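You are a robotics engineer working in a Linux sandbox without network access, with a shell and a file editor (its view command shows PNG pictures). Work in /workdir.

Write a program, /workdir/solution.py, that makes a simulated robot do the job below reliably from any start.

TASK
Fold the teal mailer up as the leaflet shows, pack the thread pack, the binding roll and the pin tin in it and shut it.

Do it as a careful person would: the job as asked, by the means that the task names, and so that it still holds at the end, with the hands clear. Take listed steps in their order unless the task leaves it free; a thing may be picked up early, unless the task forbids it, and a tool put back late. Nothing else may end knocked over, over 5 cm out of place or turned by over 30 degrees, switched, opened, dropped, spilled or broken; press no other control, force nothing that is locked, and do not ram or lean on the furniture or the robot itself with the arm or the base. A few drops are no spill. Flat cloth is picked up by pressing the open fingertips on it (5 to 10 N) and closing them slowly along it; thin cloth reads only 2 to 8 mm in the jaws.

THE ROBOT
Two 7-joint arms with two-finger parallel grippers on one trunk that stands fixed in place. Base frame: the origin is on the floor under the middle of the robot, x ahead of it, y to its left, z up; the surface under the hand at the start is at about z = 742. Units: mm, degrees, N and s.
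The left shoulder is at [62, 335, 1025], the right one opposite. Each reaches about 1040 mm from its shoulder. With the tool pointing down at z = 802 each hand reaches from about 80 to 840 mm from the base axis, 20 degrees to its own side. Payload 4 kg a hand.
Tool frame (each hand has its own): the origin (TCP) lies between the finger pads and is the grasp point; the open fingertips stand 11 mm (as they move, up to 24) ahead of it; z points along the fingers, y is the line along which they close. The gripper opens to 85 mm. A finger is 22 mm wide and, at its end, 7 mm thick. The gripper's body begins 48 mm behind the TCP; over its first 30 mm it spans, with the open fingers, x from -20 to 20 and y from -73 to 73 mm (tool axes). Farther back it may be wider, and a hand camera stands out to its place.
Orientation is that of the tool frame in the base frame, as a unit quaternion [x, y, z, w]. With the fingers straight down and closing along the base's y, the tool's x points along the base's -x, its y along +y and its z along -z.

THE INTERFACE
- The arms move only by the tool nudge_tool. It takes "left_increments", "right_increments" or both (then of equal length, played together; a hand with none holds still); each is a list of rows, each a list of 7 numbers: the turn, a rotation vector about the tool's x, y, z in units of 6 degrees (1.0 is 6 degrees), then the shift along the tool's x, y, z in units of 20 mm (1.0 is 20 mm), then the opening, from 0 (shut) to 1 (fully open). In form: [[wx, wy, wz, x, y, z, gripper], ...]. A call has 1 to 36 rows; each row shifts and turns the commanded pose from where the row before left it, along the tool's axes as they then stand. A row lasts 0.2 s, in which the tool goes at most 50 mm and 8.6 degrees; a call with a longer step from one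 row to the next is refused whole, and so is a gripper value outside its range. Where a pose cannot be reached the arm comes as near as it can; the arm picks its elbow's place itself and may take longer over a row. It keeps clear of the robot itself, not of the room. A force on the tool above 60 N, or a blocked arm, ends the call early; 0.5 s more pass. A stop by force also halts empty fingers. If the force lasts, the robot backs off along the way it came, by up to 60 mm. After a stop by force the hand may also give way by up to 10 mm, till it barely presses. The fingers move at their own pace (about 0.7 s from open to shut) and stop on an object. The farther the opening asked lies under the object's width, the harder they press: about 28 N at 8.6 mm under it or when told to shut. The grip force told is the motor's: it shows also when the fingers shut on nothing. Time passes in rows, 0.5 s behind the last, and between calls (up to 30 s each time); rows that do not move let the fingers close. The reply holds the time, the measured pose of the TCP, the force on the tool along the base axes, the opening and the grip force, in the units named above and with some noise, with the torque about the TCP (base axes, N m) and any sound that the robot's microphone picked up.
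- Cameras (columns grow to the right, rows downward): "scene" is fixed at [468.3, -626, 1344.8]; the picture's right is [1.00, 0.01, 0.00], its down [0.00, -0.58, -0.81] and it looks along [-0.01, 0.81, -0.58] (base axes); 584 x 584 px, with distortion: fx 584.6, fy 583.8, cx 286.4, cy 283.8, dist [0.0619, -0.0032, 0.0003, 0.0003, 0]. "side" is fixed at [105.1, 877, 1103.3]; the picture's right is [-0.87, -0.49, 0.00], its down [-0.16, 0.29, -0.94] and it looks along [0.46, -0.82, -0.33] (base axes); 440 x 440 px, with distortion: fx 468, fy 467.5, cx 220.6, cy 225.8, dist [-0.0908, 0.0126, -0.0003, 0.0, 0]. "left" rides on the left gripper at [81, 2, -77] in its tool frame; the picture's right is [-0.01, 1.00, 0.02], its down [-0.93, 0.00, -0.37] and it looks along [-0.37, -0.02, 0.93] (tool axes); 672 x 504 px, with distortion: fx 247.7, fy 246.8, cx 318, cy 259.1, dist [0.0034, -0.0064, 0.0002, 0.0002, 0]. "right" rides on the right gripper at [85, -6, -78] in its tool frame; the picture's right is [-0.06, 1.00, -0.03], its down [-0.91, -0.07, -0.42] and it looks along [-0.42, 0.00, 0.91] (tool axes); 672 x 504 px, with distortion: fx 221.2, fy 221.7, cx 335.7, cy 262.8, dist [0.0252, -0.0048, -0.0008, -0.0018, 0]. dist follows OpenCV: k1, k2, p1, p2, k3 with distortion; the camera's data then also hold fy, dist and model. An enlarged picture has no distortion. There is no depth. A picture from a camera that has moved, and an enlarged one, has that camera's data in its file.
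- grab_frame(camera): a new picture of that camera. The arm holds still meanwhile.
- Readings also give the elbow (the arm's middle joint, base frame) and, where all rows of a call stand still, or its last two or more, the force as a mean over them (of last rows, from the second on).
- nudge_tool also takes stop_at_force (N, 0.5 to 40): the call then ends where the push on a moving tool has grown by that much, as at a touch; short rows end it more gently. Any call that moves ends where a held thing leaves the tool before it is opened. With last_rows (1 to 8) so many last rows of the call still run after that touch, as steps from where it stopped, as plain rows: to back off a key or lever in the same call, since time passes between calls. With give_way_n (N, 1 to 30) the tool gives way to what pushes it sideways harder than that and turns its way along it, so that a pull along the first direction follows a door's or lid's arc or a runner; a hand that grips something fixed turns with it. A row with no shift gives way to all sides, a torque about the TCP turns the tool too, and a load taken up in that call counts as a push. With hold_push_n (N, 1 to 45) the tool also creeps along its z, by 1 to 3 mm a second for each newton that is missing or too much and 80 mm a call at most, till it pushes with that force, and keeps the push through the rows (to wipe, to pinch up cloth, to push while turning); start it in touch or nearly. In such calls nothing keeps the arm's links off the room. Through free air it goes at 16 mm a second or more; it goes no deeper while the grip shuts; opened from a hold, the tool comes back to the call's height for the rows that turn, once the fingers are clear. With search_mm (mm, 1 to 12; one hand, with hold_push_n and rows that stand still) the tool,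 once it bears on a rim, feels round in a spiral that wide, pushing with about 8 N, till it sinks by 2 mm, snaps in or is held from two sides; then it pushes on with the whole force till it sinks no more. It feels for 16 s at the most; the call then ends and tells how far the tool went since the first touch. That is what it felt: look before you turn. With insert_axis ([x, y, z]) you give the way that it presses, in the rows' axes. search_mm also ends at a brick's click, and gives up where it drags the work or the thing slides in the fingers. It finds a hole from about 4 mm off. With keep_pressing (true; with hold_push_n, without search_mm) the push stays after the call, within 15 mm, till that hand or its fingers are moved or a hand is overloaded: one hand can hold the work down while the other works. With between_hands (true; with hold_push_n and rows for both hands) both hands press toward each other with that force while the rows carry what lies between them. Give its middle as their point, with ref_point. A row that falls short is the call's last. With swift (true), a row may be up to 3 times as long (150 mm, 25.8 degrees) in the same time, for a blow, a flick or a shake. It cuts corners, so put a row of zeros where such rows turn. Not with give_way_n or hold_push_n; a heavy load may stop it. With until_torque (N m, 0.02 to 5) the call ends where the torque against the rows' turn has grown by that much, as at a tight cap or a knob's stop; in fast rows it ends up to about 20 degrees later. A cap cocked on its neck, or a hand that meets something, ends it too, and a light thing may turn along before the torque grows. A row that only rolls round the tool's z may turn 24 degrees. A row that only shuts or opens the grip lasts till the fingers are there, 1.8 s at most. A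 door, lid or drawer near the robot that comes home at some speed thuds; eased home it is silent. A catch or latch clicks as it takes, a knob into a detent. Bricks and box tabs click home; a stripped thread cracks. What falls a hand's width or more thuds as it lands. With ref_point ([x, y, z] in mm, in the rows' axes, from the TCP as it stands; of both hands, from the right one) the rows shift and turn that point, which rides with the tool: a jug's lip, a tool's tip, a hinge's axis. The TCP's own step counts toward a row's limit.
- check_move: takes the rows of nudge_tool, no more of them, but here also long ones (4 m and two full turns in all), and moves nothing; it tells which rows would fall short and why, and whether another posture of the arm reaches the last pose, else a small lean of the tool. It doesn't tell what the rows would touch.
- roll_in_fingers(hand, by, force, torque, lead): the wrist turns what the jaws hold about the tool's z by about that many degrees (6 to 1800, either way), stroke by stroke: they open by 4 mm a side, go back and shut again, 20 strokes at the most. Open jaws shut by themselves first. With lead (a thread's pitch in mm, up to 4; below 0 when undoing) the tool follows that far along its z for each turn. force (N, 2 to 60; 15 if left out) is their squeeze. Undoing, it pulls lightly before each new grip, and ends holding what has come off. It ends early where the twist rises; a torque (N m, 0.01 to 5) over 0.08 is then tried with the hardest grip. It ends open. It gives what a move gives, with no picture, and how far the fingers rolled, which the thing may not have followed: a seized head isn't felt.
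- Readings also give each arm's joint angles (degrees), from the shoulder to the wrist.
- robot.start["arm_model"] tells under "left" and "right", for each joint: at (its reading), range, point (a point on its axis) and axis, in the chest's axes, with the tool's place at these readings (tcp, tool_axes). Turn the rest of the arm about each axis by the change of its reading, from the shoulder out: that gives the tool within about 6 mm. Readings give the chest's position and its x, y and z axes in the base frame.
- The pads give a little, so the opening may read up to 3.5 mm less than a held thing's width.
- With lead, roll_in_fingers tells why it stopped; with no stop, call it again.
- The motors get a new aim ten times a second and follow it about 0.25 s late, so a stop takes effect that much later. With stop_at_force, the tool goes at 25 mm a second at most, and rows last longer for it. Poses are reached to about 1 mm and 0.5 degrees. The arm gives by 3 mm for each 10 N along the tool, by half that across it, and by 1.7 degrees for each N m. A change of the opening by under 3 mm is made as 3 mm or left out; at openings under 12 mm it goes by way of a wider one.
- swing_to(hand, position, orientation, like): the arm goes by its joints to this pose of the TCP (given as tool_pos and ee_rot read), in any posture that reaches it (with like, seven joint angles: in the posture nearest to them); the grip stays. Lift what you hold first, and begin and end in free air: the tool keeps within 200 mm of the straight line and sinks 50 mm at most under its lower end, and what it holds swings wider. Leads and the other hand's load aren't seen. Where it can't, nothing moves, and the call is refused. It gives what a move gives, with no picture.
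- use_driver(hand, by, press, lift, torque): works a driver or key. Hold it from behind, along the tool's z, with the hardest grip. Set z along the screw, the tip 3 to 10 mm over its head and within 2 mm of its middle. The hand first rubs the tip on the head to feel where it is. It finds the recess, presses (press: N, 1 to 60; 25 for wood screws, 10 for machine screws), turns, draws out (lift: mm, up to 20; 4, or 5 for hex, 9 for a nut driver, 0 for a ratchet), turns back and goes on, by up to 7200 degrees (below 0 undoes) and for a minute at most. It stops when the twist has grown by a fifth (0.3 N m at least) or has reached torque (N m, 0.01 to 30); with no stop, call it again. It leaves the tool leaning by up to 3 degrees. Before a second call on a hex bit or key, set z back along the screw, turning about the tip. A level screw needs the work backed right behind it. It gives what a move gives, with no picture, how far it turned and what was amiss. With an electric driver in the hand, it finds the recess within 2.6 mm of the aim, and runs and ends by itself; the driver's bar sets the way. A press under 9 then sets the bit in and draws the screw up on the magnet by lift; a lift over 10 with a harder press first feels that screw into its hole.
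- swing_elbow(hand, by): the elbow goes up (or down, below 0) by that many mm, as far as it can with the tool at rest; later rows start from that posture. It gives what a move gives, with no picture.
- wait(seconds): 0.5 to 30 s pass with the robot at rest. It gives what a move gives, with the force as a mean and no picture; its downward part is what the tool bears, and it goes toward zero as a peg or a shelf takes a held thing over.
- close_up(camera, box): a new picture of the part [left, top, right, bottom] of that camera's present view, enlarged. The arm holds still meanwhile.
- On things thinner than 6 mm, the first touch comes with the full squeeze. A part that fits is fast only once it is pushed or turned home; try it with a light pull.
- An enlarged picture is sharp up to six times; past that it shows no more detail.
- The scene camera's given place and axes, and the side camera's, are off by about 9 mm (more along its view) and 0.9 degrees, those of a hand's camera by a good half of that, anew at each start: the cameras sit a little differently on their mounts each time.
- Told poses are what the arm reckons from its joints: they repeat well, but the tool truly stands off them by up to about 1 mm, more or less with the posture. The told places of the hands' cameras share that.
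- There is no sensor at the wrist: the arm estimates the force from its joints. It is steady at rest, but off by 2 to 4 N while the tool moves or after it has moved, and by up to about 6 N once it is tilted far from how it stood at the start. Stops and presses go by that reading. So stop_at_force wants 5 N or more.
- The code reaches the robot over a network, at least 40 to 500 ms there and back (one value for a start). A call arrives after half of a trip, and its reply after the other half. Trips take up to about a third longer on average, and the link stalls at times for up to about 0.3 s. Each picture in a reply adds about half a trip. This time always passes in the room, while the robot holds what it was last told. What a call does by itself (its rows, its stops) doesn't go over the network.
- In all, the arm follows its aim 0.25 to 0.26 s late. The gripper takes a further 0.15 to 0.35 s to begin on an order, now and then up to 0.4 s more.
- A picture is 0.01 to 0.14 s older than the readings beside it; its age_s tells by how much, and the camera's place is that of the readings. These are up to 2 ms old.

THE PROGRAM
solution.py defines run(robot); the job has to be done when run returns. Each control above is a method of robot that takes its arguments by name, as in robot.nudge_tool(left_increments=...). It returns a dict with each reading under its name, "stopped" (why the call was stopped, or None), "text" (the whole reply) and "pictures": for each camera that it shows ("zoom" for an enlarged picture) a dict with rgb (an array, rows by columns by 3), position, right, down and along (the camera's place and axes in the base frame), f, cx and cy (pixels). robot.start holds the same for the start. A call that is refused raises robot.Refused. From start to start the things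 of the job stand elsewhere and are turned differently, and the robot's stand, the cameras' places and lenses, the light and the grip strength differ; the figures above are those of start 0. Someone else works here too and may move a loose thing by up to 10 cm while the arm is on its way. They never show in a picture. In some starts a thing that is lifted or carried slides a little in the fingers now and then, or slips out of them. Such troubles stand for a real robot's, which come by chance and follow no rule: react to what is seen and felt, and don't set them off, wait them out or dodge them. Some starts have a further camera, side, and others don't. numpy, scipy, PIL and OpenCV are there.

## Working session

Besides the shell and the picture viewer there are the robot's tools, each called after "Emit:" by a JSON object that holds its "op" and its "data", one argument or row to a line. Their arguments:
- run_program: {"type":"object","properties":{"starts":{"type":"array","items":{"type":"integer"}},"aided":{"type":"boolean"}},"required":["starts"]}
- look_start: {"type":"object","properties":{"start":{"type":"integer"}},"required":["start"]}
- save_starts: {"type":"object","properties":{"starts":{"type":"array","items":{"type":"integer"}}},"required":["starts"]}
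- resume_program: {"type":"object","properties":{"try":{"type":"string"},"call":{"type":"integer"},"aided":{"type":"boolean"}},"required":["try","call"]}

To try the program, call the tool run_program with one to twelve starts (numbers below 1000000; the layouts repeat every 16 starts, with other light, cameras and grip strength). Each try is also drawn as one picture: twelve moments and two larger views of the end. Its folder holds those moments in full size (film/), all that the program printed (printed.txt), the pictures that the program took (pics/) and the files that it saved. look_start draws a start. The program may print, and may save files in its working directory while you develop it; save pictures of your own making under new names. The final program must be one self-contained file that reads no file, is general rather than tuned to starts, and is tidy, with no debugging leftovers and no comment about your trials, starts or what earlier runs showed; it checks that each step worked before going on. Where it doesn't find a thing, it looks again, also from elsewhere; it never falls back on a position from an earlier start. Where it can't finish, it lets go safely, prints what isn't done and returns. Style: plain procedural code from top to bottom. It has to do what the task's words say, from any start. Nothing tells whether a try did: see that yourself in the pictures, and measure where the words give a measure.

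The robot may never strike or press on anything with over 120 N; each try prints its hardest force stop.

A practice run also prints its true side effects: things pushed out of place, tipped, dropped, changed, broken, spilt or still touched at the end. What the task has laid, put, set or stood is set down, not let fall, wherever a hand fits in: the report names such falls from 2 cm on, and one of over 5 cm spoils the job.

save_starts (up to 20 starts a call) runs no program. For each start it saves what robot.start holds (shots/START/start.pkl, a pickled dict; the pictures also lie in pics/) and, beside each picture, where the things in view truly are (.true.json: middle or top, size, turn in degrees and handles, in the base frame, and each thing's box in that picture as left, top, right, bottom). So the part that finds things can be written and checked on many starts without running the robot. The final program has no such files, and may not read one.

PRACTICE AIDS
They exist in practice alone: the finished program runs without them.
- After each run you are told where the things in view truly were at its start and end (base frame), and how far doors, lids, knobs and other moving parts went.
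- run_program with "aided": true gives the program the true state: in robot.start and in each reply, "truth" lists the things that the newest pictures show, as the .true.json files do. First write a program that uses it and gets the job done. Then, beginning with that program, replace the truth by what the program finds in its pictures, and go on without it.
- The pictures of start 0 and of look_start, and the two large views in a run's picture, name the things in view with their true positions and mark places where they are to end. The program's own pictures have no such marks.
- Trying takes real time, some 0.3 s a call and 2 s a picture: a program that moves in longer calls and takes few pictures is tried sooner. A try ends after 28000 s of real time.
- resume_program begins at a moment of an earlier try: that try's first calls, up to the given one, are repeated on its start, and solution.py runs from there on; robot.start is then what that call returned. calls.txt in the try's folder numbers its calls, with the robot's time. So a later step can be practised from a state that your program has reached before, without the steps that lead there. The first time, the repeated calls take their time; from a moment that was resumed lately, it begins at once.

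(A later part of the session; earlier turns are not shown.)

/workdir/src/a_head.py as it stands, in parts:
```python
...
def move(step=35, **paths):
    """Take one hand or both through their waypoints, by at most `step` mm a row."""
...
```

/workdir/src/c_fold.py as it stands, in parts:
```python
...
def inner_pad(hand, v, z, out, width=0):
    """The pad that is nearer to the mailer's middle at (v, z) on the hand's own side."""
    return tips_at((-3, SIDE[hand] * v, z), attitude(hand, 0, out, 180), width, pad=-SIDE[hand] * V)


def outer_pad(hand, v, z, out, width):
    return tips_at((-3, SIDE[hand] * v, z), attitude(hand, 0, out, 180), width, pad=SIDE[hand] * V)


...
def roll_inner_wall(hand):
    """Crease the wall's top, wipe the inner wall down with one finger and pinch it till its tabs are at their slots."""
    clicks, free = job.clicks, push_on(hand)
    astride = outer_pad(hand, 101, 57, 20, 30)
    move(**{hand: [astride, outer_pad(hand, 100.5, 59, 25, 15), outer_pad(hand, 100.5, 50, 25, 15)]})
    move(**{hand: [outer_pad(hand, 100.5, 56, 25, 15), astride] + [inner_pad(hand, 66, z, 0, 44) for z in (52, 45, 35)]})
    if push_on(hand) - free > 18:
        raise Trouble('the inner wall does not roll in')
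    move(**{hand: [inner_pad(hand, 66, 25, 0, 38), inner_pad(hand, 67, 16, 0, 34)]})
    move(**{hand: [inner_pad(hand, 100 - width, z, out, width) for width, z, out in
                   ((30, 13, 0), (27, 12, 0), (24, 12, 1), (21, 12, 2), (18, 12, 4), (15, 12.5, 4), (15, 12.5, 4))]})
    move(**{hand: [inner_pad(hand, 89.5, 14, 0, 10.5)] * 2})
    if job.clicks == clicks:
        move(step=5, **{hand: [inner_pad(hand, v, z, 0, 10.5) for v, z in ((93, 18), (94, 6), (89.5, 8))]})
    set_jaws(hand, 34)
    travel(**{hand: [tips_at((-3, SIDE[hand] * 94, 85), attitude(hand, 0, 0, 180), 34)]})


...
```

```bash
cd /workdir && python3 - <<'E'
p='src/c_fold.py';s=open(p).read()
s=s.replace('''    astride = outer_pad(hand, 101, 57, 20, 30)
    move(**{hand: [astride, outer_pad(hand, 100.5, 59, 25, 15), outer_pad(hand, 100.5, 50, 25, 15)]})
    move(**{hand: [outer_pad(hand, 100.5, 56, 25, 15), astride] + [inner_pad(hand, 66, z, 0, 44) for z in (52, 45, 35)]})
''','''    creasing = [outer_pad(hand, *pose) for pose in ((108, 52, 20, 42), (102, 51, 38, 22), (101, 42, 38, 22))]
    move(**{hand: creasing})
    move(**{hand: creasing[1::-1] + [inner_pad(hand, 66, z, 0, 44) for z in (52, 45, 35)]})
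''')
open(p,'w').write(s)
E
./loc2 nH 'do("right side","left side");save("nJ")' | grep -A1 roll_inner | cut -c1-200 | head -12; ./drun 0 2 6 5 2>&1 | cut -c1-200; ./mk "use_truth();D.rec=True;_run(robot)"
```

```text
roll_inner_w t183 r[-3,-92,51] f[0,-0,5] w22 | ro=86 rt=98 ri=12
   ! ['left lid wing/left_drv-1 1', 'base/left front ear 3', 'base/right back ear 4', 'right back ear/right outer wall 3', 'right back ear/right inner wall 3']
roll_inner_w t185 r[-3,-87,36] f[-0,1,3] w44 | lfe=94 rbe=96 ro=91 rt=106 ri=28
   ! ['left lid wing/left_drv-1 1']
roll_inner_w t186 r[-3,-83,17] f[0,1,1] w34 | ri=46
   ! ['left lid wing/left_drv-1 1']
roll_inner_w t188 r[-3,-91,12] f[0,3,-1] w15 | rfe=91 rbe=91 rt=99 ri=75
   ! ['heard: click', 'left lid wing/left_drv-1 1', 'base/right inner wall 4']
roll_inner_w t189 r[-3,-94,14] f[0,2,-1] w11 | rt=90 ri=90
   ! ['left lid wing/left_drv-1 1']
--
roll_inner_w t215 l[-3,92,52] f[-0,0,7] w22 | lo=87 lt=94 li=12
0 [400. 280.  11.] sw[69, 53] t533 fold_sidel(l7:3)
```

Emit:
{"op": "run_program", "data": {
  "starts": [19,29,32,46,53,56],
  "aided": true
}}

```text
start 19: the program ran to its end; ended at 512 s after 299 calls; force stops 0; side effects: none; picture: runs/031_start19/film.png
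truly, at the start (base frame, mm): teal mailer middle [364.0, 142.0, 748.0], turned -98.0 degrees; thread pack middle [386.0, -296.0, 763.0], turned 17.0 degrees; teal mailer inside top [368.0, 141.0, 749.0], turned -98.0 degrees; binding roll middle [375.0, -198.0, 766.0], turned -148.0 degrees; pin tin middle [390.0, -376.0, 760.0], turned -9.0 degrees; teal mailer back wall middle [452.0, 129.0, 748.0], turned to -0.0 degrees (shut 90.0, open 0.0); teal mailer lid middle [538.0, 117.0, 748.0], turned to -0.0 degrees (shut 90.0, open 0.0); order tray middle [396.0, -271.0, 752.0], turned 2.0 degrees; teal mailer left back ear middle [468.0, 249.0, 748.0], turned to 0.0 degrees (shut 90.0, open 0.0); teal mailer right back ear middle [434.0, 10.0, 748.0], turned to 0.0 degrees (shut 90.0, open 0.0); teal mailer left lid wing middle [555.0, 225.0, 748.0], turned to 0.0 degrees (shut 90.0, open 0.0); teal mailer left outer wall middle [382.0, 268.0, 748.0], turned to -0.0 degrees (shut 90.0, open 0.0); teal mailer right lid wing middle [524.0, 9.0, 748.0], turned to 0.0 degrees (shut 90.0, open 0.0); teal mailer right outer wall middle [346.0, 15.0, 748.0], turned to -0.0 degrees (shut 90.0, open 0.0); teal mailer front wall middle [277.0, 154.0, 748.0], turned to 0.0 degrees (shut 90.0, open 0.0); teal mailer left wall top middle [387.0, 301.0, 748.0], turned to 0.0 degrees (shut 90.0, open 0.0)
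truly, at the end (base frame, mm): teal mailer middle [400.0, 215.0, 748.0], turned -65.0 degrees; thread pack middle [386.0, -296.0, 763.0], turned 17.0 degrees; teal mailer inside top [403.0, 216.0, 749.0], turned -65.0 degrees; binding roll middle [375.0, -198.0, 766.0], turned -148.0 degrees; pin tin middle [390.0, -376.0, 760.0], turned -9.0 degrees; teal mailer left lid wing middle [444.0, 356.0, 858.0], turned to 2.9 degrees (shut 90.0, open 0.0); teal mailer right inner wall middle [447.0, 114.0, 817.0], turned to 66.8 degrees (shut 90.0, open 0.0); teal mailer right wall top middle [457.0, 93.0, 798.0], turned to 27.0 degrees (shut 90.0, open 0.0); teal mailer tuck flap middle [519.0, 271.0, 934.0], turned to 0.1 degrees (shut 90.0, open 0.0); teal mailer right front ear middle [403.0, 109.0, 782.0], turned to 85.0 degrees (shut 90.0, open 0.0); teal mailer left back ear middle [399.0, 320.0, 783.0], turned to 88.2 degrees (shut 90.0, open 0.0); teal mailer left inner wall middle [317.0, 389.0, 748.0], turned to 0.0 degrees (shut 90.0, open 0.0); teal mailer right outer wall middle [450.0, 110.0, 771.0], turned to 52.6 degrees (shut 90.0, open 0.0); teal mailer left wall top middle [331.0, 360.0, 748.0], turned to 0.0 degrees (shut 90.0, open 0.0); teal mailer lid middle [491.0, 258.0, 856.0], turned to -1.1 degrees (shut 90.0, open 0.0); teal mailer right lid wing middle [538.0, 160.0, 857.0], turned to -1.0 degrees (shut 90.0, open 0.0)
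truly, parts that move: teal mailer back wall turns from 90 (shut) to 0 (open) degrees: -0 at the start, -0.1 to 141.5 on the way, 83.5 at the end; teal mailer lid turns from 90 (shut) to 0 (open) degrees: -0 at the start, -4.8 to 7.8 on the way, -1.1 at the end; teal mailer left back ear turns from 90 (shut) to 0 (open) degrees: 0 at the start, -6.5 to 165.8 on the way, 88.2 at the end; teal mailer right back ear turns from 90 (shut) to 0 (open) degrees: 0 at the start, -6.5 to 164.4 on the way, 84.5 at the end; teal mailer left lid wing turns from 90 (shut) to 0 (open) degrees: 0 at the start, -4.5 to 41.9 on the way, 2.9 at the end; teal mailer left outer wall turns from 90 (shut) to 0 (open) degrees: -0 at the start, -0 to 11.3 on the way, 0.3 at the end; teal mailer right lid wing turns from 90 (shut) to 0 (open) degrees: 0 at the start, -1.1 to 1.2 on the way, -1 at the end; teal mailer right outer wall turns from 90 (shut) to 0 (open) degrees: -0 at the start, -0 to 92.4 on the way, 52.6 at the end
Trying again: the inner wall does not roll in
Trying again: the inner wall does not roll in
Stopped: it did not hold after 4 tries. Not done: fold the right side, fold the left side, pack the thread pack, pack the pin tin, pack the binding roll, fold the right wing, fold the left wing, fold the tuck flap, shut the lid, press the lid home.

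start 29: the program ran to its end; ended at 552 s after 322 calls; force stops 0; side effects: none; picture: runs/031_start29/film.png
truly, at the start (base frame, mm): teal mailer middle [420.0, 277.0, 751.0], turned -85.0 degrees; thread pack middle [429.0, -182.0, 768.0], turned 173.0 degrees; teal mailer inside top [424.0, 277.0, 752.0], turned -85.0 degrees; binding roll middle [412.0, -84.0, 769.0], turned 24.0 degrees; pin tin middle [415.0, -257.0, 764.0], turned -63.0 degrees; teal mailer back wall middle [509.0, 285.0, 751.0], turned to -0.0 degrees (shut 90.0, open 0.0); teal mailer lid middle [595.0, 293.0, 751.0], turned to -0.0 degrees (shut 90.0, open 0.0); teal mailer left lid wing middle [586.0, 402.0, 751.0], turned to 0.0 degrees (shut 90.0, open 0.0); teal mailer left back ear middle [496.0, 406.0, 751.0], turned to 0.0 degrees (shut 90.0, open 0.0); teal mailer tuck flap middle [678.0, 301.0, 751.0], turned to -0.0 degrees (shut 90.0, open 0.0); teal mailer right lid wing middle [606.0, 185.0, 751.0], turned to 0.0 degrees (shut 90.0, open 0.0); teal mailer right back ear middle [519.0, 164.0, 751.0], turned to 0.0 degrees (shut 90.0, open 0.0); order tray middle [419.0, -176.0, 756.0], turned 4.0 degrees; teal mailer left outer wall middle [408.0, 404.0, 751.0], turned to -0.0 degrees (shut 90.0, open 0.0); teal mailer right outer wall middle [432.0, 149.0, 751.0], turned to -0.0 degrees (shut 90.0, open 0.0); teal mailer left wall top middle [405.0, 437.0, 751.0], turned to 0.0 degrees (shut 90.0, open 0.0)
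truly, at the end (base frame, mm): teal mailer middle [421.0, 275.0, 751.0], turned -87.0 degrees; thread pack middle [429.0, -182.0, 768.0], turned 173.0 degrees; teal mailer inside top [425.0, 275.0, 752.0], turned -87.0 degrees; binding roll middle [412.0, -84.0, 769.0], turned 24.0 degrees; pin tin middle [415.0, -257.0, 764.0], turned -63.0 degrees; teal mailer right wall top middle [430.0, 141.0, 802.0], turned to 28.4 degrees (shut 90.0, open 0.0); teal mailer right inner wall middle [428.0, 167.0, 817.0], turned to 73.0 degrees (shut 90.0, open 0.0); teal mailer right lid wing middle [533.0, 173.0, 859.0], turned to 0.8 degrees (shut 90.0, open 0.0); teal mailer left lid wing middle [518.0, 390.0, 860.0], turned to 5.7 degrees (shut 90.0, open 0.0); teal mailer left inner wall middle [410.0, 468.0, 753.0], turned to 1.1 degrees (shut 90.0, open 0.0); teal mailer right outer wall middle [429.0, 159.0, 775.0], turned to 53.1 degrees (shut 90.0, open 0.0); teal mailer right front ear middle [387.0, 175.0, 785.0], turned to 84.6 degrees (shut 90.0, open 0.0); teal mailer left wall top middle [412.0, 436.0, 751.0], turned to 1.0 degrees (shut 90.0, open 0.0); teal mailer right back ear middle [472.0, 181.0, 787.0], turned to 85.6 degrees (shut 90.0, open 0.0); teal mailer left back ear middle [461.0, 381.0, 786.0], turned to 72.2 degrees (shut 90.0, open 0.0); teal mailer left front ear middle [374.0, 373.0, 785.0], turned to 77.0 degrees (shut 90.0, open 0.0)
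truly, parts that move: teal mailer back wall turns from 90 (shut) to 0 (open) degrees: -0 at the start, -0 to 141.2 on the way, 66 at the end; teal mailer lid turns from 90 (shut) to 0 (open) degrees: -0 at the start, -4.2 to 2.2 on the way, -4.2 at the end; teal mailer left lid wing turns from 90 (shut) to 0 (open) degrees: 0 at the start, -5.7 to 67.3 on the way, 5.7 at the end; teal mailer left back ear turns from 90 (shut) to 0 (open) degrees: 0 at the start, -6.2 to 166.6 on the way, 72.2 at the end; teal mailer tuck flap turns from 90 (shut) to 0 (open) degrees: -0 at the start, -0 to -0 on the way, 0 at the end; teal mailer right lid wing turns from 90 (shut) to 0 (open) degrees: 0 at the start, 0 to 0.9 on the way, 0.8 at the end; teal mailer right back ear turns from 90 (shut) to 0 (open) degrees: 0 at the start, -6.2 to 169.2 on the way, 85.6 at the end; teal mailer left outer wall turns from 90 (shut) to 0 (open) degrees: -0 at the start, -0.1 to 12.8 on the way, 0.2 at the end
Stopped: it did not hold after 4 tries. Not done: fold the right side, fold the left side, pack the thread pack, pack the pin tin, pack the binding roll, fold the right wing, fold the left wing, fold the tuck flap, shut the lid, press the lid home.

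start 32: the program ran to its end; ended at 570 s after 322 calls; force stops 0; side effects: none; picture: runs/031_start32/film.png
truly, at the start (base frame, mm): teal mailer middle [373.0, 242.0, 744.0], turned -93.0 degrees; thread pack middle [588.0, -123.0, 760.0], turned -33.0 degrees; teal mailer inside top [377.0, 242.0, 745.0], turned -93.0 degrees; binding roll middle [605.0, -203.0, 760.0], turned 21.0 degrees; pin tin middle [566.0, -18.0, 757.0], turned -5.0 degrees; order tray middle [596.0, -107.0, 748.0], turned -162.0 degrees; teal mailer right lid wing middle [543.0, 123.0, 744.0], turned to 0.0 degrees (shut 90.0, open 0.0); teal mailer back wall middle [462.0, 237.0, 744.0], turned to -0.0 degrees (shut 90.0, open 0.0); teal mailer right inner wall middle [362.0, 49.0, 744.0], turned to 0.0 degrees (shut 90.0, open 0.0); teal mailer left back ear middle [468.0, 358.0, 744.0], turned to 0.0 degrees (shut 90.0, open 0.0); teal mailer right back ear middle [453.0, 116.0, 744.0], turned to 0.0 degrees (shut 90.0, open 0.0); teal mailer lid middle [548.0, 232.0, 744.0], turned to -0.0 degrees (shut 90.0, open 0.0); teal mailer left lid wing middle [556.0, 340.0, 744.0], turned to 0.0 degrees (shut 90.0, open 0.0); teal mailer left outer wall middle [381.0, 370.0, 744.0], turned to -0.0 degrees (shut 90.0, open 0.0); teal mailer right wall top middle [364.0, 82.0, 744.0], turned to 0.0 degrees (shut 90.0, open 0.0); teal mailer left wall top middle [383.0, 403.0, 744.0], turned to 0.0 degrees (shut 90.0, open 0.0)
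truly, at the end (base frame, mm): teal mailer middle [368.0, 268.0, 744.0], turned -57.0 degrees; thread pack middle [588.0, -123.0, 760.0], turned -33.0 degrees; teal mailer inside top [371.0, 270.0, 745.0], turned -57.0 degrees; binding roll middle [605.0, -203.0, 760.0], turned 21.0 degrees; pin tin middle [566.0, -18.0, 757.0], turned -5.0 degrees; teal mailer left lid wing middle [407.0, 423.0, 844.0], turned to -0.1 degrees (shut 90.0, open 0.0); teal mailer tuck flap middle [509.0, 360.0, 908.0], turned to 0.1 degrees (shut 90.0, open 0.0); teal mailer right wall top middle [441.0, 155.0, 795.0], turned to 28.3 degrees (shut 90.0, open 0.0); teal mailer right inner wall middle [427.0, 177.0, 811.0], turned to 72.3 degrees (shut 90.0, open 0.0); teal mailer lid middle [465.0, 331.0, 843.0], turned to -18.2 degrees (shut 90.0, open 0.0); teal mailer right front ear middle [385.0, 165.0, 778.0], turned to 89.8 degrees (shut 90.0, open 0.0); teal mailer left back ear middle [352.0, 374.0, 779.0], turned to 83.8 degrees (shut 90.0, open 0.0); teal mailer right outer wall middle [431.0, 170.0, 768.0], turned to 53.3 degrees (shut 90.0, open 0.0); teal mailer left inner wall middle [263.0, 430.0, 745.0], turned to 0.1 degrees (shut 90.0, open 0.0); teal mailer right back ear middle [459.0, 211.0, 779.0], turned to 84.7 degrees (shut 90.0, open 0.0); teal mailer left wall top middle [280.0, 403.0, 744.0], turned to 0.4 degrees (shut 90.0, open 0.0)
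truly, parts that move: teal mailer right lid wing turns from 90 (shut) to 0 (open) degrees: 0 at the start, 0 to 1.3 on the way, 1.1 at the end; teal mailer back wall turns from 90 (shut) to 0 (open) degrees: -0 at the start, -0 to 141.7 on the way, 91.6 at the end; teal mailer right inner wall turns from 90 (shut) to 0 (open) degrees: 0 at the start, 0 to 122.8 on the way, 72.3 at the end; teal mailer left back ear turns from 90 (shut) to 0 (open) degrees: 0 at the start, -6.7 to 168.4 on the way, 83.8 at the end; teal mailer right back ear turns from 90 (shut) to 0 (open) degrees: 0 at the start, -6.8 to 163.1 on the way, 84.7 at the end; teal mailer lid turns from 90 (shut) to 0 (open) degrees: -0 at the start, -36.1 to 8.2 on the way, -18.2 at the end; teal mailer left lid wing turns from 90 (shut) to 0 (open) degrees: 0 at the start, -5.7 to 20.9 on the way, -0.1 at the end; teal mailer left outer wall turns from 90 (shut) to 0 (open) degrees: -0 at the start, -0 to 10.7 on the way, 0.3 at the end
Trying again: a hand could not reach
Trying again: the inner wall does not roll in
Stopped: it did not hold after 4 tries. Not done: fold the right side, fold the left side, pack the thread pack, pack the pin tin, pack the binding roll, fold the right wing, fold the left wing, fold the tuck flap, shut the lid, press the lid home.

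start 46: the program ran to its end; ended at 591 s after 310 calls; force stops 0; side effects: none; picture: runs/031_start46/film.png
truly, at the start (base frame, mm): teal mailer middle [429.0, 46.0, 751.0], turned -58.0 degrees; thread pack middle [541.0, -284.0, 766.0], turned -114.0 degrees; teal mailer inside top [432.0, 48.0, 752.0], turned -58.0 degrees; binding roll middle [474.0, -287.0, 769.0], turned 25.0 degrees; pin tin middle [629.0, -303.0, 763.0], turned -27.0 degrees; teal mailer front wall middle [354.0, -1.0, 751.0], turned to 0.0 degrees (shut 90.0, open 0.0); teal mailer left front ear middle [291.0, 103.0, 751.0], turned to -0.0 degrees (shut 90.0, open 0.0); teal mailer left outer wall middle [361.0, 155.0, 751.0], turned to -0.0 degrees (shut 90.0, open 0.0); teal mailer right front ear middle [419.0, -103.0, 751.0], turned to -0.0 degrees (shut 90.0, open 0.0); teal mailer back wall middle [504.0, 93.0, 751.0], turned to -0.0 degrees (shut 90.0, open 0.0); teal mailer right outer wall middle [496.0, -63.0, 751.0], turned to -0.0 degrees (shut 90.0, open 0.0); order tray middle [549.0, -275.0, 755.0], turned 83.0 degrees; teal mailer left wall top middle [344.0, 182.0, 751.0], turned to 0.0 degrees (shut 90.0, open 0.0); teal mailer right wall top middle [514.0, -91.0, 751.0], turned to 0.0 degrees (shut 90.0, open 0.0); teal mailer left back ear middle [439.0, 195.0, 751.0], turned to 0.0 degrees (shut 90.0, open 0.0); teal mailer left inner wall middle [327.0, 210.0, 751.0], turned to 0.0 degrees (shut 90.0, open 0.0)
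truly, at the end (base frame, mm): teal mailer middle [425.0, 219.0, 751.0], turned -70.0 degrees; thread pack middle [541.0, -284.0, 766.0], turned -114.0 degrees; teal mailer inside top [428.0, 220.0, 752.0], turned -70.0 degrees; binding roll middle [474.0, -287.0, 769.0], turned 25.0 degrees; pin tin middle [629.0, -303.0, 763.0], turned -27.0 degrees; teal mailer left lid wing middle [481.0, 355.0, 861.0], turned to 4.3 degrees (shut 90.0, open 0.0); teal mailer right wall top middle [470.0, 92.0, 801.0], turned to 38.0 degrees (shut 90.0, open 0.0); teal mailer right inner wall middle [461.0, 118.0, 814.0], turned to 71.3 degrees (shut 90.0, open 0.0); teal mailer left inner wall middle [359.0, 401.0, 752.0], turned to 0.0 degrees (shut 90.0, open 0.0); teal mailer left back ear middle [431.0, 328.0, 786.0], turned to 78.9 degrees (shut 90.0, open 0.0); teal mailer right front ear middle [420.0, 114.0, 784.0], turned to 85.9 degrees (shut 90.0, open 0.0); teal mailer left wall top middle [370.0, 370.0, 751.0], turned to 0.3 degrees (shut 90.0, open 0.0); teal mailer tuck flap middle [551.0, 265.0, 935.0], turned to 0.0 degrees (shut 90.0, open 0.0); teal mailer right outer wall middle [464.0, 109.0, 774.0], turned to 51.9 degrees (shut 90.0, open 0.0); teal mailer left outer wall middle [381.0, 339.0, 751.0], turned to 0.3 degrees (shut 90.0, open 0.0); teal mailer right lid wing middle [556.0, 151.0, 861.0], turned to 0.7 degrees (shut 90.0, open 0.0)
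truly, parts that move: teal mailer front wall turns from 90 (shut) to 0 (open) degrees: 0 at the start, 0 to 144 on the way, 84 at the end; teal mailer left front ear turns from 90 (shut) to 0 (open) degrees: -0 at the start, -4.6 to 166 on the way, 80.4 at the end; teal mailer left outer wall turns from 90 (shut) to 0 (open) degrees: -0 at the start, -0 to 10.9 on the way, 0.3 at the end; teal mailer right front ear turns from 90 (shut) to 0 (open) degrees: -0 at the start, -12.3 to 162.6 on the way, 85.9 at the end; teal mailer back wall turns from 90 (shut) to 0 (open) degrees: -0 at the start, -0 to 141.8 on the way, 72.1 at the end; teal mailer right outer wall turns from 90 (shut) to 0 (open) degrees: -0 at the start, -0 to 90.5 on the way, 51.9 at the end; teal mailer left wall top turns from 90 (shut) to 0 (open) degrees: 0 at the start, 0 to 0.4 on the way, 0.3 at the end; teal mailer right wall top turns from 90 (shut) to 0 (open) degrees: 0 at the start, -0.2 to 72 on the way, 38 at the end
Stopped: it did not hold after 4 tries. Not done: fold the right side, fold the left side, pack the thread pack, pack the pin tin, pack the binding roll, fold the right wing, fold the left wing, fold the tuck flap, shut the lid, press the lid home.

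start 53: the program ran to its end; ended at 354 s after 157 calls; force stops 0; side effects: none; picture: runs/031_start53/film.png
truly, at the start (base frame, mm): teal mailer middle [504.0, 264.0, 741.0], turned -95.0 degrees; thread pack middle [571.0, -193.0, 757.0], turned 55.0 degrees; teal mailer inside top [508.0, 264.0, 742.0], turned -95.0 degrees; binding roll middle [632.0, -238.0, 759.0], turned -116.0 degrees; pin tin middle [504.0, -144.0, 753.0], turned -132.0 degrees; teal mailer front wall middle [416.0, 272.0, 741.0], turned to 0.0 degrees (shut 90.0, open 0.0); teal mailer right outer wall middle [492.0, 137.0, 741.0], turned to -0.0 degrees (shut 90.0, open 0.0); teal mailer back wall middle [592.0, 256.0, 741.0], turned to -0.0 degrees (shut 90.0, open 0.0); teal mailer right front ear middle [406.0, 151.0, 741.0], turned to -0.0 degrees (shut 90.0, open 0.0); teal mailer right wall top middle [490.0, 104.0, 741.0], turned to 0.0 degrees (shut 90.0, open 0.0); teal mailer right back ear middle [580.0, 136.0, 741.0], turned to 0.0 degrees (shut 90.0, open 0.0); teal mailer left outer wall middle [515.0, 392.0, 741.0], turned to -0.0 degrees (shut 90.0, open 0.0); teal mailer left front ear middle [427.0, 392.0, 741.0], turned to -0.0 degrees (shut 90.0, open 0.0); teal mailer right inner wall middle [487.0, 72.0, 741.0], turned to 0.0 degrees (shut 90.0, open 0.0); teal mailer left back ear middle [601.0, 377.0, 741.0], turned to 0.0 degrees (shut 90.0, open 0.0); teal mailer left wall top middle [517.0, 424.0, 741.0], turned to 0.0 degrees (shut 90.0, open 0.0)
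truly, at the end (base frame, mm): teal mailer middle [512.0, 287.0, 754.0], turned -108.0 degrees; thread pack middle [571.0, -193.0, 757.0], turned 55.0 degrees; teal mailer inside top [516.0, 286.0, 755.0], turned -108.0 degrees; binding roll middle [632.0, -238.0, 759.0], turned -116.0 degrees; pin tin middle [504.0, -144.0, 753.0], turned -132.0 degrees; teal mailer left front ear middle [491.0, 421.0, 795.0], turned to -0.8 degrees (shut 90.0, open 0.0); teal mailer right inner wall middle [452.0, 104.0, 754.0], turned to 0.1 degrees (shut 90.0, open 0.0); teal mailer left inner wall middle [572.0, 471.0, 754.0], turned to -0.0 degrees (shut 90.0, open 0.0); teal mailer right wall top middle [462.0, 134.0, 754.0], turned to -0.1 degrees (shut 90.0, open 0.0); teal mailer left wall top middle [562.0, 440.0, 754.0], turned to -0.0 degrees (shut 90.0, open 0.0); teal mailer right front ear middle [416.0, 191.0, 795.0], turned to -0.6 degrees (shut 90.0, open 0.0); teal mailer left outer wall middle [552.0, 409.0, 754.0], turned to 0.1 degrees (shut 90.0, open 0.0); teal mailer right outer wall middle [472.0, 166.0, 754.0], turned to -0.0 degrees (shut 90.0, open 0.0); teal mailer right back ear middle [556.0, 146.0, 742.0], turned to 1.2 degrees (shut 90.0, open 0.0); order tray middle [565.0, -187.0, 745.0], turned -142.0 degrees; teal mailer right lid wing middle [645.0, 130.0, 742.0], turned to 1.2 degrees (shut 90.0, open 0.0)
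truly, parts that move: teal mailer front wall turns from 90 (shut) to 0 (open) degrees: 0 at the start, 0 to 140.4 on the way, 69.9 at the end; teal mailer right outer wall turns from 90 (shut) to 0 (open) degrees: -0 at the start, -0.8 to 2.2 on the way, -0 at the end; teal mailer back wall turns from 90 (shut) to 0 (open) degrees: -0 at the start, -0 to 17.6 on the way, 13.5 at the end; teal mailer right front ear turns from 90 (shut) to 0 (open) degrees: -0 at the start, -4.9 to -0 on the way, -0.6 at the end; teal mailer right wall top turns from 90 (shut) to 0 (open) degrees: 0 at the start, -0.4 to 2.6 on the way, -0.1 at the end; teal mailer right back ear turns from 90 (shut) to 0 (open) degrees: 0 at the start, 0 to 1.3 on the way, 1.2 at the end; teal mailer left outer wall turns from 90 (shut) to 0 (open) degrees: -0 at the start, -0 to 0.2 on the way, 0.1 at the end; teal mailer left front ear turns from 90 (shut) to 0 (open) degrees: -0 at the start, -0.8 to -0 on the way, -0.8 at the end
Stopped: it did not hold after 4 tries. Not done: lift the back wall, bring the mailer within reach, fold the back wall, bring the mailer to the work place, fold the left ears, fold the right ears, fold the right side, fold the left side, pack the thread pack, pack the pin tin, pack the binding roll, fold the right wing, fold the left wing, fold the tuck flap, shut the lid, press the lid home.

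start 56: the program ran to its end; ended at 618 s after 313 calls; force stops 0; side effects: none; picture: runs/031_start56/film.png
truly, at the start (base frame, mm): teal mailer middle [464.0, 245.0, 736.0], turned -113.0 degrees; thread pack middle [501.0, -150.0, 752.0], turned -41.0 degrees; teal mailer inside top [467.0, 243.0, 738.0], turned -113.0 degrees; binding roll middle [543.0, -82.0, 754.0], turned 30.0 degrees; pin tin middle [462.0, -234.0, 749.0], turned -32.0 degrees; teal mailer front wall middle [382.0, 279.0, 736.0], turned to 0.0 degrees (shut 90.0, open 0.0); teal mailer left outer wall middle [513.0, 363.0, 736.0], turned to -0.0 degrees (shut 90.0, open 0.0); teal mailer back wall middle [545.0, 211.0, 736.0], turned to -0.0 degrees (shut 90.0, open 0.0); teal mailer left front ear middle [430.0, 390.0, 736.0], turned to -0.0 degrees (shut 90.0, open 0.0); teal mailer left wall top middle [525.0, 393.0, 736.0], turned to 0.0 degrees (shut 90.0, open 0.0); teal mailer left back ear middle [591.0, 323.0, 736.0], turned to 0.0 degrees (shut 90.0, open 0.0); teal mailer left inner wall middle [538.0, 423.0, 736.0], turned to 0.0 degrees (shut 90.0, open 0.0); teal mailer right outer wall middle [414.0, 127.0, 736.0], turned to -0.0 degrees (shut 90.0, open 0.0); order tray middle [499.0, -159.0, 741.0], turned -22.0 degrees; teal mailer right front ear middle [337.0, 167.0, 736.0], turned to -0.0 degrees (shut 90.0, open 0.0); teal mailer right back ear middle [497.0, 100.0, 736.0], turned to 0.0 degrees (shut 90.0, open 0.0)
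truly, at the end (base frame, mm): teal mailer middle [423.0, 251.0, 736.0], turned -76.0 degrees; thread pack middle [501.0, -150.0, 752.0], turned -41.0 degrees; teal mailer inside top [427.0, 252.0, 738.0], turned -76.0 degrees; binding roll middle [543.0, -82.0, 754.0], turned 30.0 degrees; pin tin middle [462.0, -234.0, 749.0], turned -32.0 degrees; teal mailer left lid wing middle [483.0, 377.0, 850.0], turned to 9.5 degrees (shut 90.0, open 0.0); teal mailer right wall top middle [455.0, 120.0, 786.0], turned to 39.5 degrees (shut 90.0, open 0.0); teal mailer right inner wall middle [449.0, 148.0, 797.0], turned to 72.4 degrees (shut 90.0, open 0.0); teal mailer left inner wall middle [378.0, 439.0, 737.0], turned to 0.1 degrees (shut 90.0, open 0.0); teal mailer right lid wing middle [538.0, 167.0, 849.0], turned to -0.8 degrees (shut 90.0, open 0.0); teal mailer left back ear middle [440.0, 361.0, 770.0], turned to 73.7 degrees (shut 90.0, open 0.0); teal mailer left wall top middle [385.0, 408.0, 737.0], turned to 0.2 degrees (shut 90.0, open 0.0); teal mailer right front ear middle [406.0, 147.0, 770.0], turned to 85.5 degrees (shut 90.0, open 0.0); teal mailer right outer wall middle [451.0, 138.0, 759.0], turned to 51.7 degrees (shut 90.0, open 0.0); order tray middle [499.0, -159.0, 741.0], turned -22.0 degrees; teal mailer left front ear middle [358.0, 341.0, 770.0], turned to 72.1 degrees (shut 90.0, open 0.0)
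truly, parts that move: teal mailer front wall turns from 90 (shut) to 0 (open) degrees: 0 at the start, 0 to 140.7 on the way, 82 at the end; teal mailer left outer wall turns from 90 (shut) to 0 (open) degrees: -0 at the start, -0 to 11.5 on the way, 0.7 at the end; teal mailer back wall turns from 90 (shut) to 0 (open) degrees: -0 at the start, -0 to 145.3 on the way, 74.8 at the end; teal mailer left front ear turns from 90 (shut) to 0 (open) degrees: -0 at the start, -1.5 to 164.3 on the way, 72.1 at the end; teal mailer left wall top turns from 90 (shut) to 0 (open) degrees: 0 at the start, 0 to 0.3 on the way, 0.2 at the end; teal mailer left back ear turns from 90 (shut) to 0 (open) degrees: 0 at the start, -12.2 to 165.2 on the way, 73.7 at the end; teal mailer left inner wall turns from 90 (shut) to 0 (open) degrees: 0 at the start, 0 to 0.1 on the way, 0.1 at the end; teal mailer right outer wall turns from 90 (shut) to 0 (open) degrees: -0 at the start, -0 to 90.7 on the way, 51.7 at the end
Stopped: it did not hold after 4 tries. Not done: fold the right side, fold the left side, pack the thread pack, pack the pin tin, pack the binding roll, fold the right wing, fold the left wing, fold the tuck flap, shut the lid, press the lid home.
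```

```bash
cd /workdir && for s in 19 29 46 56 32; do W=130 ./lg "031_start$s" | awk '/== fold_side right 0/{p=1} /press_home|== fold_side right 1/{p=0} p' | grep -vE "grip_front|tilt="; echo; done
```

```text
== fold_side right 0 call 170
raise_side_f t311 r[-3,-88,72] f[1,-1,5] w44 | rfe=90 rbe=98 ro=90 rt=47 ri=31
travel t315 l[20,96,92] f[-1,-1,-1] w85 | ri=34
square_walls t317 l[1,95,61] f[2,-1,8] w86 | B=76 lbe=90 lw=12 rbe=94 rt=49 x=422 yaw=13
   ! ['stopped in row 4 (left hand): the held thing left the tool; the commanded pose is now the measured one']
square_walls t322 l[3,95,54] f[-2,-1,22] w52 | F=85 B=92 lw=-1 rbe=90 ri=31
roll_inner_w t324 r[-4,-91,56] f[-1,-1,5] w22 | ro=87 rt=69 ri=29
roll_inner_w t326 r[-4,-86,39] f[1,1,1] w44 | ro=90 ri=67
roll_inner_w t328 r[-4,-83,18] f[0,1,1] w34 | rt=77 ri=74
roll_inner_w t330 r[-4,-91,13] f[3,2,-1] w15 | rt=71 ri=103
roll_inner_w t331 r[-4,-93,15] f[2,1,-2] w10 | ri=111
   ! ['stopped in row 4 (right hand): the held thing left the tool; the commanded pose is now the measured one']
roll_inner_w t334 r[-3,-96,7] f[1,-4,-0] w11 | B=88 lfe=81 lbe=88 lw=2 rt=69 x=424 y=218
set_jaws t336 r[-3,-94,9] f[1,1,1] w34 | F=83 rt=66 ri=98
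travel t338 r[-4,-94,85] f[0,0,-2] w34 | rfe=85 rbe=85 ro=52 rt=41 ri=62
travel t339 r[-3,-92,72] f[1,-1,-1] w0 | rt=44 ri=67

== fold_side right 0 call 179
raise_side_f t340 r[-3,-86,73] f[-0,-1,6] w45 | rfe=90 rbe=97 ro=90 rt=43 ri=35
square_walls t346 l[3,95,61] f[1,-2,11] w86 | B=74 lw=17 rt=47 x=419
   ! ['stopped in row 4 (left hand): the held thing left the tool; the commanded pose is now the measured one']
square_walls t349 l[3,94,55] f[-3,-2,24] w55 | F=81 B=89 lw=-3 rbe=90
   ! ['stopped in row 2 (left hand): the held thing left the tool; the commanded pose is now the measured one']
roll_inner_w t353 r[-2,-90,54] f[-1,-1,11] w24 | F=77 B=85 lw=4 rfe=96 rt=63 yaw=7
roll_inner_w t356 r[-1,-84,39] f[0,4,7] w49 | rfe=89 ro=88 rt=50 ri=85
roll_inner_w t358 r[-1,-80,24] f[1,5,12] w53 | rt=44 ri=99
roll_inner_w t360 r[-4,-88,19] f[-0,7,7] w55 | lbe=77 ri=105 y=279
roll_inner_w t361 r[-4,-91,19] f[-2,6,6] w52 | lbe=74 y=277
   ! ['stopped in row 6 (right hand): the held thing left the tool; the commanded pose is now the measured one']
roll_inner_w t364 r[-4,-94,14] f[-2,2,6] w53 | F=78 B=83 lbe=69 lw=7 ri=107 y=274
set_jaws t370 r[-4,-95,14] f[-3,-0,7] w51 | rt=50
   ! ['stopped in row 3 (right hand): the held thing left the tool; the commanded pose is now the measured one']

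== fold_side right 0 call 171
raise_side_f t365 r[-3,-87,72] f[2,1,5] w44 | rfe=90 rbe=99 ro=90 rt=49 ri=29
set_jaws t367 l[-59,43,40] f[2,-1,0] w50 | ri=32
travel t369 l[17,95,91] f[0,-2,1] w85 | ri=34
square_walls t372 l[1,94,61] f[2,-2,10] w86 | B=74 lbe=92 lw=13 rbe=96 x=422 yaw=14
   ! ['stopped in row 4 (left hand): the held thing left the tool; the commanded pose is now the measured one']
square_walls t375 l[3,94,55] f[-2,-4,23] w54 | F=82 B=89 lw=-3 rbe=90 rt=52 ri=31
roll_inner_w t378 r[-3,-92,55] f[2,-1,8] w20 | rt=72
   ! ['stopped in row 2 (left hand): the held thing left the tool; the commanded pose is now the measured one']
roll_inner_w t382 r[-3,-87,36] f[1,2,3] w43 | B=85 lw=2 rfe=93 ri=67
roll_inner_w t383 r[-3,-83,16] f[1,1,3] w34 | rfe=89 ro=88 rt=70 ri=84
roll_inner_w t386 r[-3,-91,11] f[2,2,2] w15 | ri=106
   ! ['stopped in row 2 (right hand): the held thing left the tool; the commanded pose is now the measured one']
roll_inner_w t388 r[-3,-95,14] f[1,-1,1] w10 | lw=4 rt=67 ri=113
roll_inner_w t390 r[-3,-96,9] f[2,-2,4] w9 | lbe=84 x=426 yaw=12
set_jaws t392 r[-3,-95,9] f[2,0,1] w34 | rt=62 ri=103 y=218
travel t394 r[-3,-94,85] f[1,0,1] w34 | F=79 lfe=84 lbe=78 rfe=86 rbe=85 ro=52 rt=38 ri=65 x=430 y=211
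travel t396 r[-2,-92,73] f[1,1,1] w0 | rt=40 ri=71

== fold_side right 0 call 176
travel t370 r[-4,-233,31] f[-5,0,1] w0 | x=423
raise_side_f t379 r[-4,-86,71] f[-1,-1,6] w45 | rfe=90 rbe=99 ro=90 rt=51 ri=27
travel t384 l[15,97,91] f[0,-0,1] w85 | lw=31 ri=30
square_walls t387 l[4,96,62] f[2,-0,12] w86 | F=80 B=72 lw=18 rfe=93 yaw=11
   ! ['stopped in row 4 (left hand): the held thing left the tool; the commanded pose is now the measured one']
square_walls t391 l[2,96,54] f[-1,-1,23] w52 | F=82 B=92 lw=-3 rfe=90 rbe=90 rt=55 ri=27
roll_inner_w t393 r[-4,-89,57] f[-3,-0,10] w23 | ro=88 rt=64 ri=24
roll_inner_w t396 r[-4,-85,38] f[-1,1,5] w45 | rt=68 ri=75
roll_inner_w t398 r[-4,-82,17] f[-1,1,2] w34 | ri=83
roll_inner_w t400 r[-4,-91,12] f[-2,1,-0] w14 | ri=106
roll_inner_w t402 r[-4,-93,15] f[-1,1,-1] w10 | ri=112
   ! ['stopped in row 6 (right hand): the held thing left the tool; the commanded pose is now the measured one']
roll_inner_w t406 r[-3,-94,9] f[-2,2,1] w10 | B=88 lw=2
set_jaws t408 r[-4,-94,10] f[-0,1,0] w34 | rt=62 ri=105
travel t410 r[-3,-94,86] f[-1,-0,-0] w34 | F=78 lbe=86 rfe=86 rbe=86 ro=52 rt=38 ri=66 x=426 y=244
travel t411 r[-3,-92,73] f[-1,0,1] w0 | ri=69

== fold_side right 0 call 186
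raise_side_f t347 r[-4,-88,72] f[-1,-3,6] w44 | rbe=98 ro=90 rt=49 ri=28
set_jaws t349 l[-59,44,39] f[0,1,1] w50 | ri=30
square_walls t354 l[6,97,61] f[4,3,9] w86 | lbe=95 ri=33 x=398 y=281 yaw=16
square_walls t355 l[7,97,56] f[3,3,20] w54 | B=73 lbe=93 lw=6 x=393 y=277 yaw=20
roll_inner_w t357 r[-3,-92,58] f[-3,-0,15] w22 | F=75 rfe=110 rbe=107 ro=94 rt=55 ri=28
roll_inner_w t361 r[-1,-86,43] f[3,2,14] w47 | F=72 rfe=89 rbe=89 ro=89 rt=32 ri=97
roll_inner_w t362 r[-0,-85,40] f[-3,-9,37] w47 | rt=26 ri=106
roll_inner_w t364 r[-0,-86,40] f[2,4,38] w46 | lw=4 ri=108
roll_inner_w t365 r[-0,-86,39] f[4,7,32] w47 |
roll_inner_w t367 r[-1,-86,38] f[3,5,38] w47 |
   ! ["right OOR: row 1 (row 1: the arm can't take that pose from this posture; short by 0.0 mm and 4.0 degrees)"]
>> Trying again: a hand could not reach
let_go t373 r[-5,-97,81] f[1,-1,2] w54 | rfe=86 rbe=85 ro=53 rt=29 ri=65
let_go t375 r[-4,-95,197] f[1,0,1] w54 | lid=-13
let_go t378 l[8,96,63] f[-1,1,-1] w72 | B=64 lid=-2 lbe=89 lw=8
```

```bash
cd /workdir && for r in 023_start9 024_start9 025_start4 026_start4; do echo "# $r"; cat $(find runs/$r -name 'log.txt' -o -name printed.txt) | grep -E "^ *(over|on|ears|in|15|10|drag|shut|open|seat|end|[0-9]+ )|click" | cut -c1-150 | head -24; done
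```

```text
# 023_start9
over t223 l[-4,86,69] f[-1,2,5] w40 | lbe=100 lo=90 lt=65 li=13
on t230 r[2,-99,59] f[1,2,6] w86 | B=79 lbe=98 rbe=79 lt=68 li=10
ears t238 r[4,-98,55] f[1,1,10] w47 | F=86 B=91 lbe=90 rbe=81
in t244 l[-4,84,17] f[-1,-2,3] w34 | lt=93 li=60
27 t246 l[-3,86,15] f[-0,-4,0] w27 | lo=89 li=66 x=443
20 t249 l[-3,89,17] f[-0,-4,1] w22 | F=84 rbe=80 lt=89 li=76 y=124
15 t252 l[-3,92,18] f[-2,-1,-0] w16 | lt=74 li=99
11 t256 l[-3,94,18] f[-1,1,1] w11 | B=89 li=105
shut t259 l[-3,94,18] f[-1,2,2] w9 | lt=75
over t283 r[-1,-83,75] f[0,-0,5] w40 | rbe=90 ro=90 rt=60 ri=12
in t287 r[-0,-81,23] f[1,-2,4] w34 | rt=88 ri=57
27 t290 r[1,-85,23] f[2,-1,3] w26 | rt=90 ri=67
20 t294 r[0,-88,24] f[-0,-2,6] w20 | ri=74
15 t296 r[0,-90,24] f[-1,-1,4] w19 | ro=89 rt=86 ri=79
11 t300 r[0,-92,25] f[-1,-2,6] w13 | rt=71 ri=102
shut t303 r[0,-93,25] f[-0,-3,6] w9 | ri=110
open t310 l[-5,96,19] f[-2,-1,1] w34 r[-0,-92,25] f[1,0,2] w34 | li=103 rt=70
end t313 l[-5,96,119] f[-2,-2,-0] w34 r[-2,-92,125] f[1,2,-1] w34 |
   ! ['heard: click, click']
seat t317 l[-2,93,62] f[-5,-1,12] w0 | F=87 lt=81 li=98
seat t320 l[-2,93,61] f[-7,-1,20] w0 | lt=88 li=92
seat t322 l[-2,92,61] f[-8,-1,30] w0 | lt=94 li=86
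seat t330 r[-1,-90,64] f[1,-0,4] w0 | rbe=85 ro=50 rt=53 ri=66
seat t332 r[-0,-90,62] f[0,-1,10] w0 |
# 024_start9
over t223 l[-4,86,68] f[1,1,7] w40 | lbe=100 lo=90 lt=65 li=14
on t230 r[2,-99,59] f[1,1,7] w86 | B=79 lbe=98 rbe=80 lt=68 li=11
ears t234 r[3,-98,55] f[2,-1,9] w48 | B=91 lbe=90 rbe=81
in t239 l[-4,84,16] f[-2,-2,2] w34 | F=85 lt=93 li=60
15 t244 l[-4,93,18] f[0,0,1] w15 | B=89 lt=77 li=102
10 t247 l[-3,94,20] f[0,-2,-2] w11 | x=444
   ! ['heard: click, click']
drag t250 l[-2,99,7] f[1,-1,2] w11 | F=88 rbe=75 lt=80 li=100 rw=-2 y=127 yaw=-92
shut t253 l[-3,94,6] f[-2,-1,0] w9 | rfe=81 rbe=77 x=446 y=123
over t275 r[-3,-86,68] f[1,-1,3] w40 | ro=4 rt=24
in t279 r[-3,-84,17] f[-0,1,2] w34 | F=91 rfe=86 rbe=74
15 t283 r[-3,-93,18] f[3,-0,1] w15 | rbe=71 ri=-1
10 t286 r[-3,-95,20] f[1,0,0] w10 |
drag t289 r[-3,-99,6] f[0,1,2] w10 | rfe=82
shut t292 r[-2,-95,5] f[-0,0,2] w3 | rfe=90
open t296 l[-7,96,7] f[-1,-1,0] w34 r[-2,-95,6] f[-0,1,2] w34 | rfe=78 rbe=67 li=98
end t299 l[-7,96,107] f[-0,-2,0] w34 r[-3,-94,107] f[1,2,-0] w34 |
seat t303 l[-3,93,62] f[-4,-1,15] w0 |
seat t305 l[-3,92,61] f[-6,-1,23] w0 | lt=88 li=91
seat t313 r[-3,-93,57] f[0,1,1] w0 |
seat t315 r[-3,-93,52] f[1,-0,3] w0 |
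# 025_start4
over t191 l[-3,87,70] f[-1,0,7] w40 | lbe=100 lo=90 lt=55 li=22
on t196 r[4,-100,61] f[1,0,7] w86 |
ears t205 r[1,-99,54] f[-3,1,9] w48 | F=92 B=87 rfe=80 lbe=90 rbe=77 lt=59 li=22 y=224
in t208 l[-4,84,17] f[-1,-4,1] w33 | lt=98 li=56
15 t211 l[-4,92,20] f[-1,-3,2] w21 | rfe=72 rbe=70 lo=89 lt=86 li=79 y=231
10 t213 l[-3,94,21] f[-0,-4,2] w19 | lt=82 li=86
drag t215 l[-3,98,16] f[-5,-4,26] w18 | B=84 rfe=63 rbe=65 lt=80 li=89 x=403 y=235
shut t217 l[-3,98,15] f[-4,4,25] w18 | lt=78 li=91
over t235 r[-2,-87,68] f[0,-0,2] w40 |
in t238 r[-3,-85,17] f[1,2,1] w33 | lt=73
15 t241 r[-2,-94,19] f[1,1,1] w15 | li=107
10 t243 r[-2,-95,20] f[1,1,1] w10 |
drag t246 r[-2,-100,6] f[0,1,1] w10 |
shut t248 r[-2,-96,6] f[0,1,1] w0 | lt=74
open t252 l[-5,91,12] f[-0,-1,1] w35 r[-2,-96,7] f[0,1,1] w34 | li=104
end t254 l[-6,89,106] f[-2,-1,0] w35 r[-3,-95,106] f[-1,2,-1] w34 |
seat t257 l[-3,94,62] f[-4,-2,14] w0 | F=87 B=87 lt=81 li=99
seat t259 l[-3,93,61] f[-6,-2,25] w0 | lt=91 li=89
seat t265 r[-3,-94,58] f[-1,2,1] w0 |
seat t267 r[-2,-94,52] f[-0,1,0] w0 |
# 026_start4
over t217 l[-3,88,70] f[-1,-2,9] w46 | lbe=100 lo=90 lt=54 li=21
on t223 r[3,-100,61] f[2,1,9] w86 | rbe=77
ears t231 r[-1,-99,55] f[-4,2,10] w49 | F=92 B=85 rfe=87 lbe=90 lt=60 li=20 ro=32
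in t234 l[-4,84,16] f[-2,-2,4] w34 | lo=89 lt=94 li=60
15 t237 l[-4,90,13] f[-4,-7,4] w18 | lt=78 li=91 ro=30 y=228
10 t240 l[-4,94,14] f[-1,1,2] w10 | lt=69 li=110
drag t242 l[-3,95,17] f[-1,-0,1] w10 | y=230
shut t245 l[-3,95,8] f[-3,-0,1] w9 |
over t258 r[-2,-88,68] f[1,0,3] w44 | ro=90 rt=69 ri=10
in t260 r[-2,-84,16] f[1,2,2] w35 | rt=94 ri=56 y=228
15 t264 r[-3,-92,12] f[0,5,3] w18 | rt=77 ri=93
10 t266 r[-2,-95,13] f[1,1,0] w10 | ri=104
drag t269 r[-2,-97,13] f[-0,3,0] w11 |
shut t271 r[-3,-95,8] f[1,-1,0] w9 | rt=80 ri=101
open t274 l[-5,94,9] f[-1,-0,0] w35 r[-3,-95,9] f[1,0,1] w35 | lt=72 li=107 ri=100
end t277 l[-5,94,109] f[-2,0,0] w35 r[-3,-94,109] f[0,0,-1] w35 |
   ! ['heard: click, click']
seat t280 l[-3,92,62] f[-4,-1,13] w0 | B=87 lt=82 li=98
seat t282 l[-3,92,61] f[-7,-2,26] w0 | lt=92 li=89
   ! ['heard: click, click']
seat t288 r[-3,-92,62] f[0,1,7] w0 | B=89 rt=81 ri=98
seat t290 r[-3,-91,61] f[-2,-1,15] w0 | rt=84 ri=95
```

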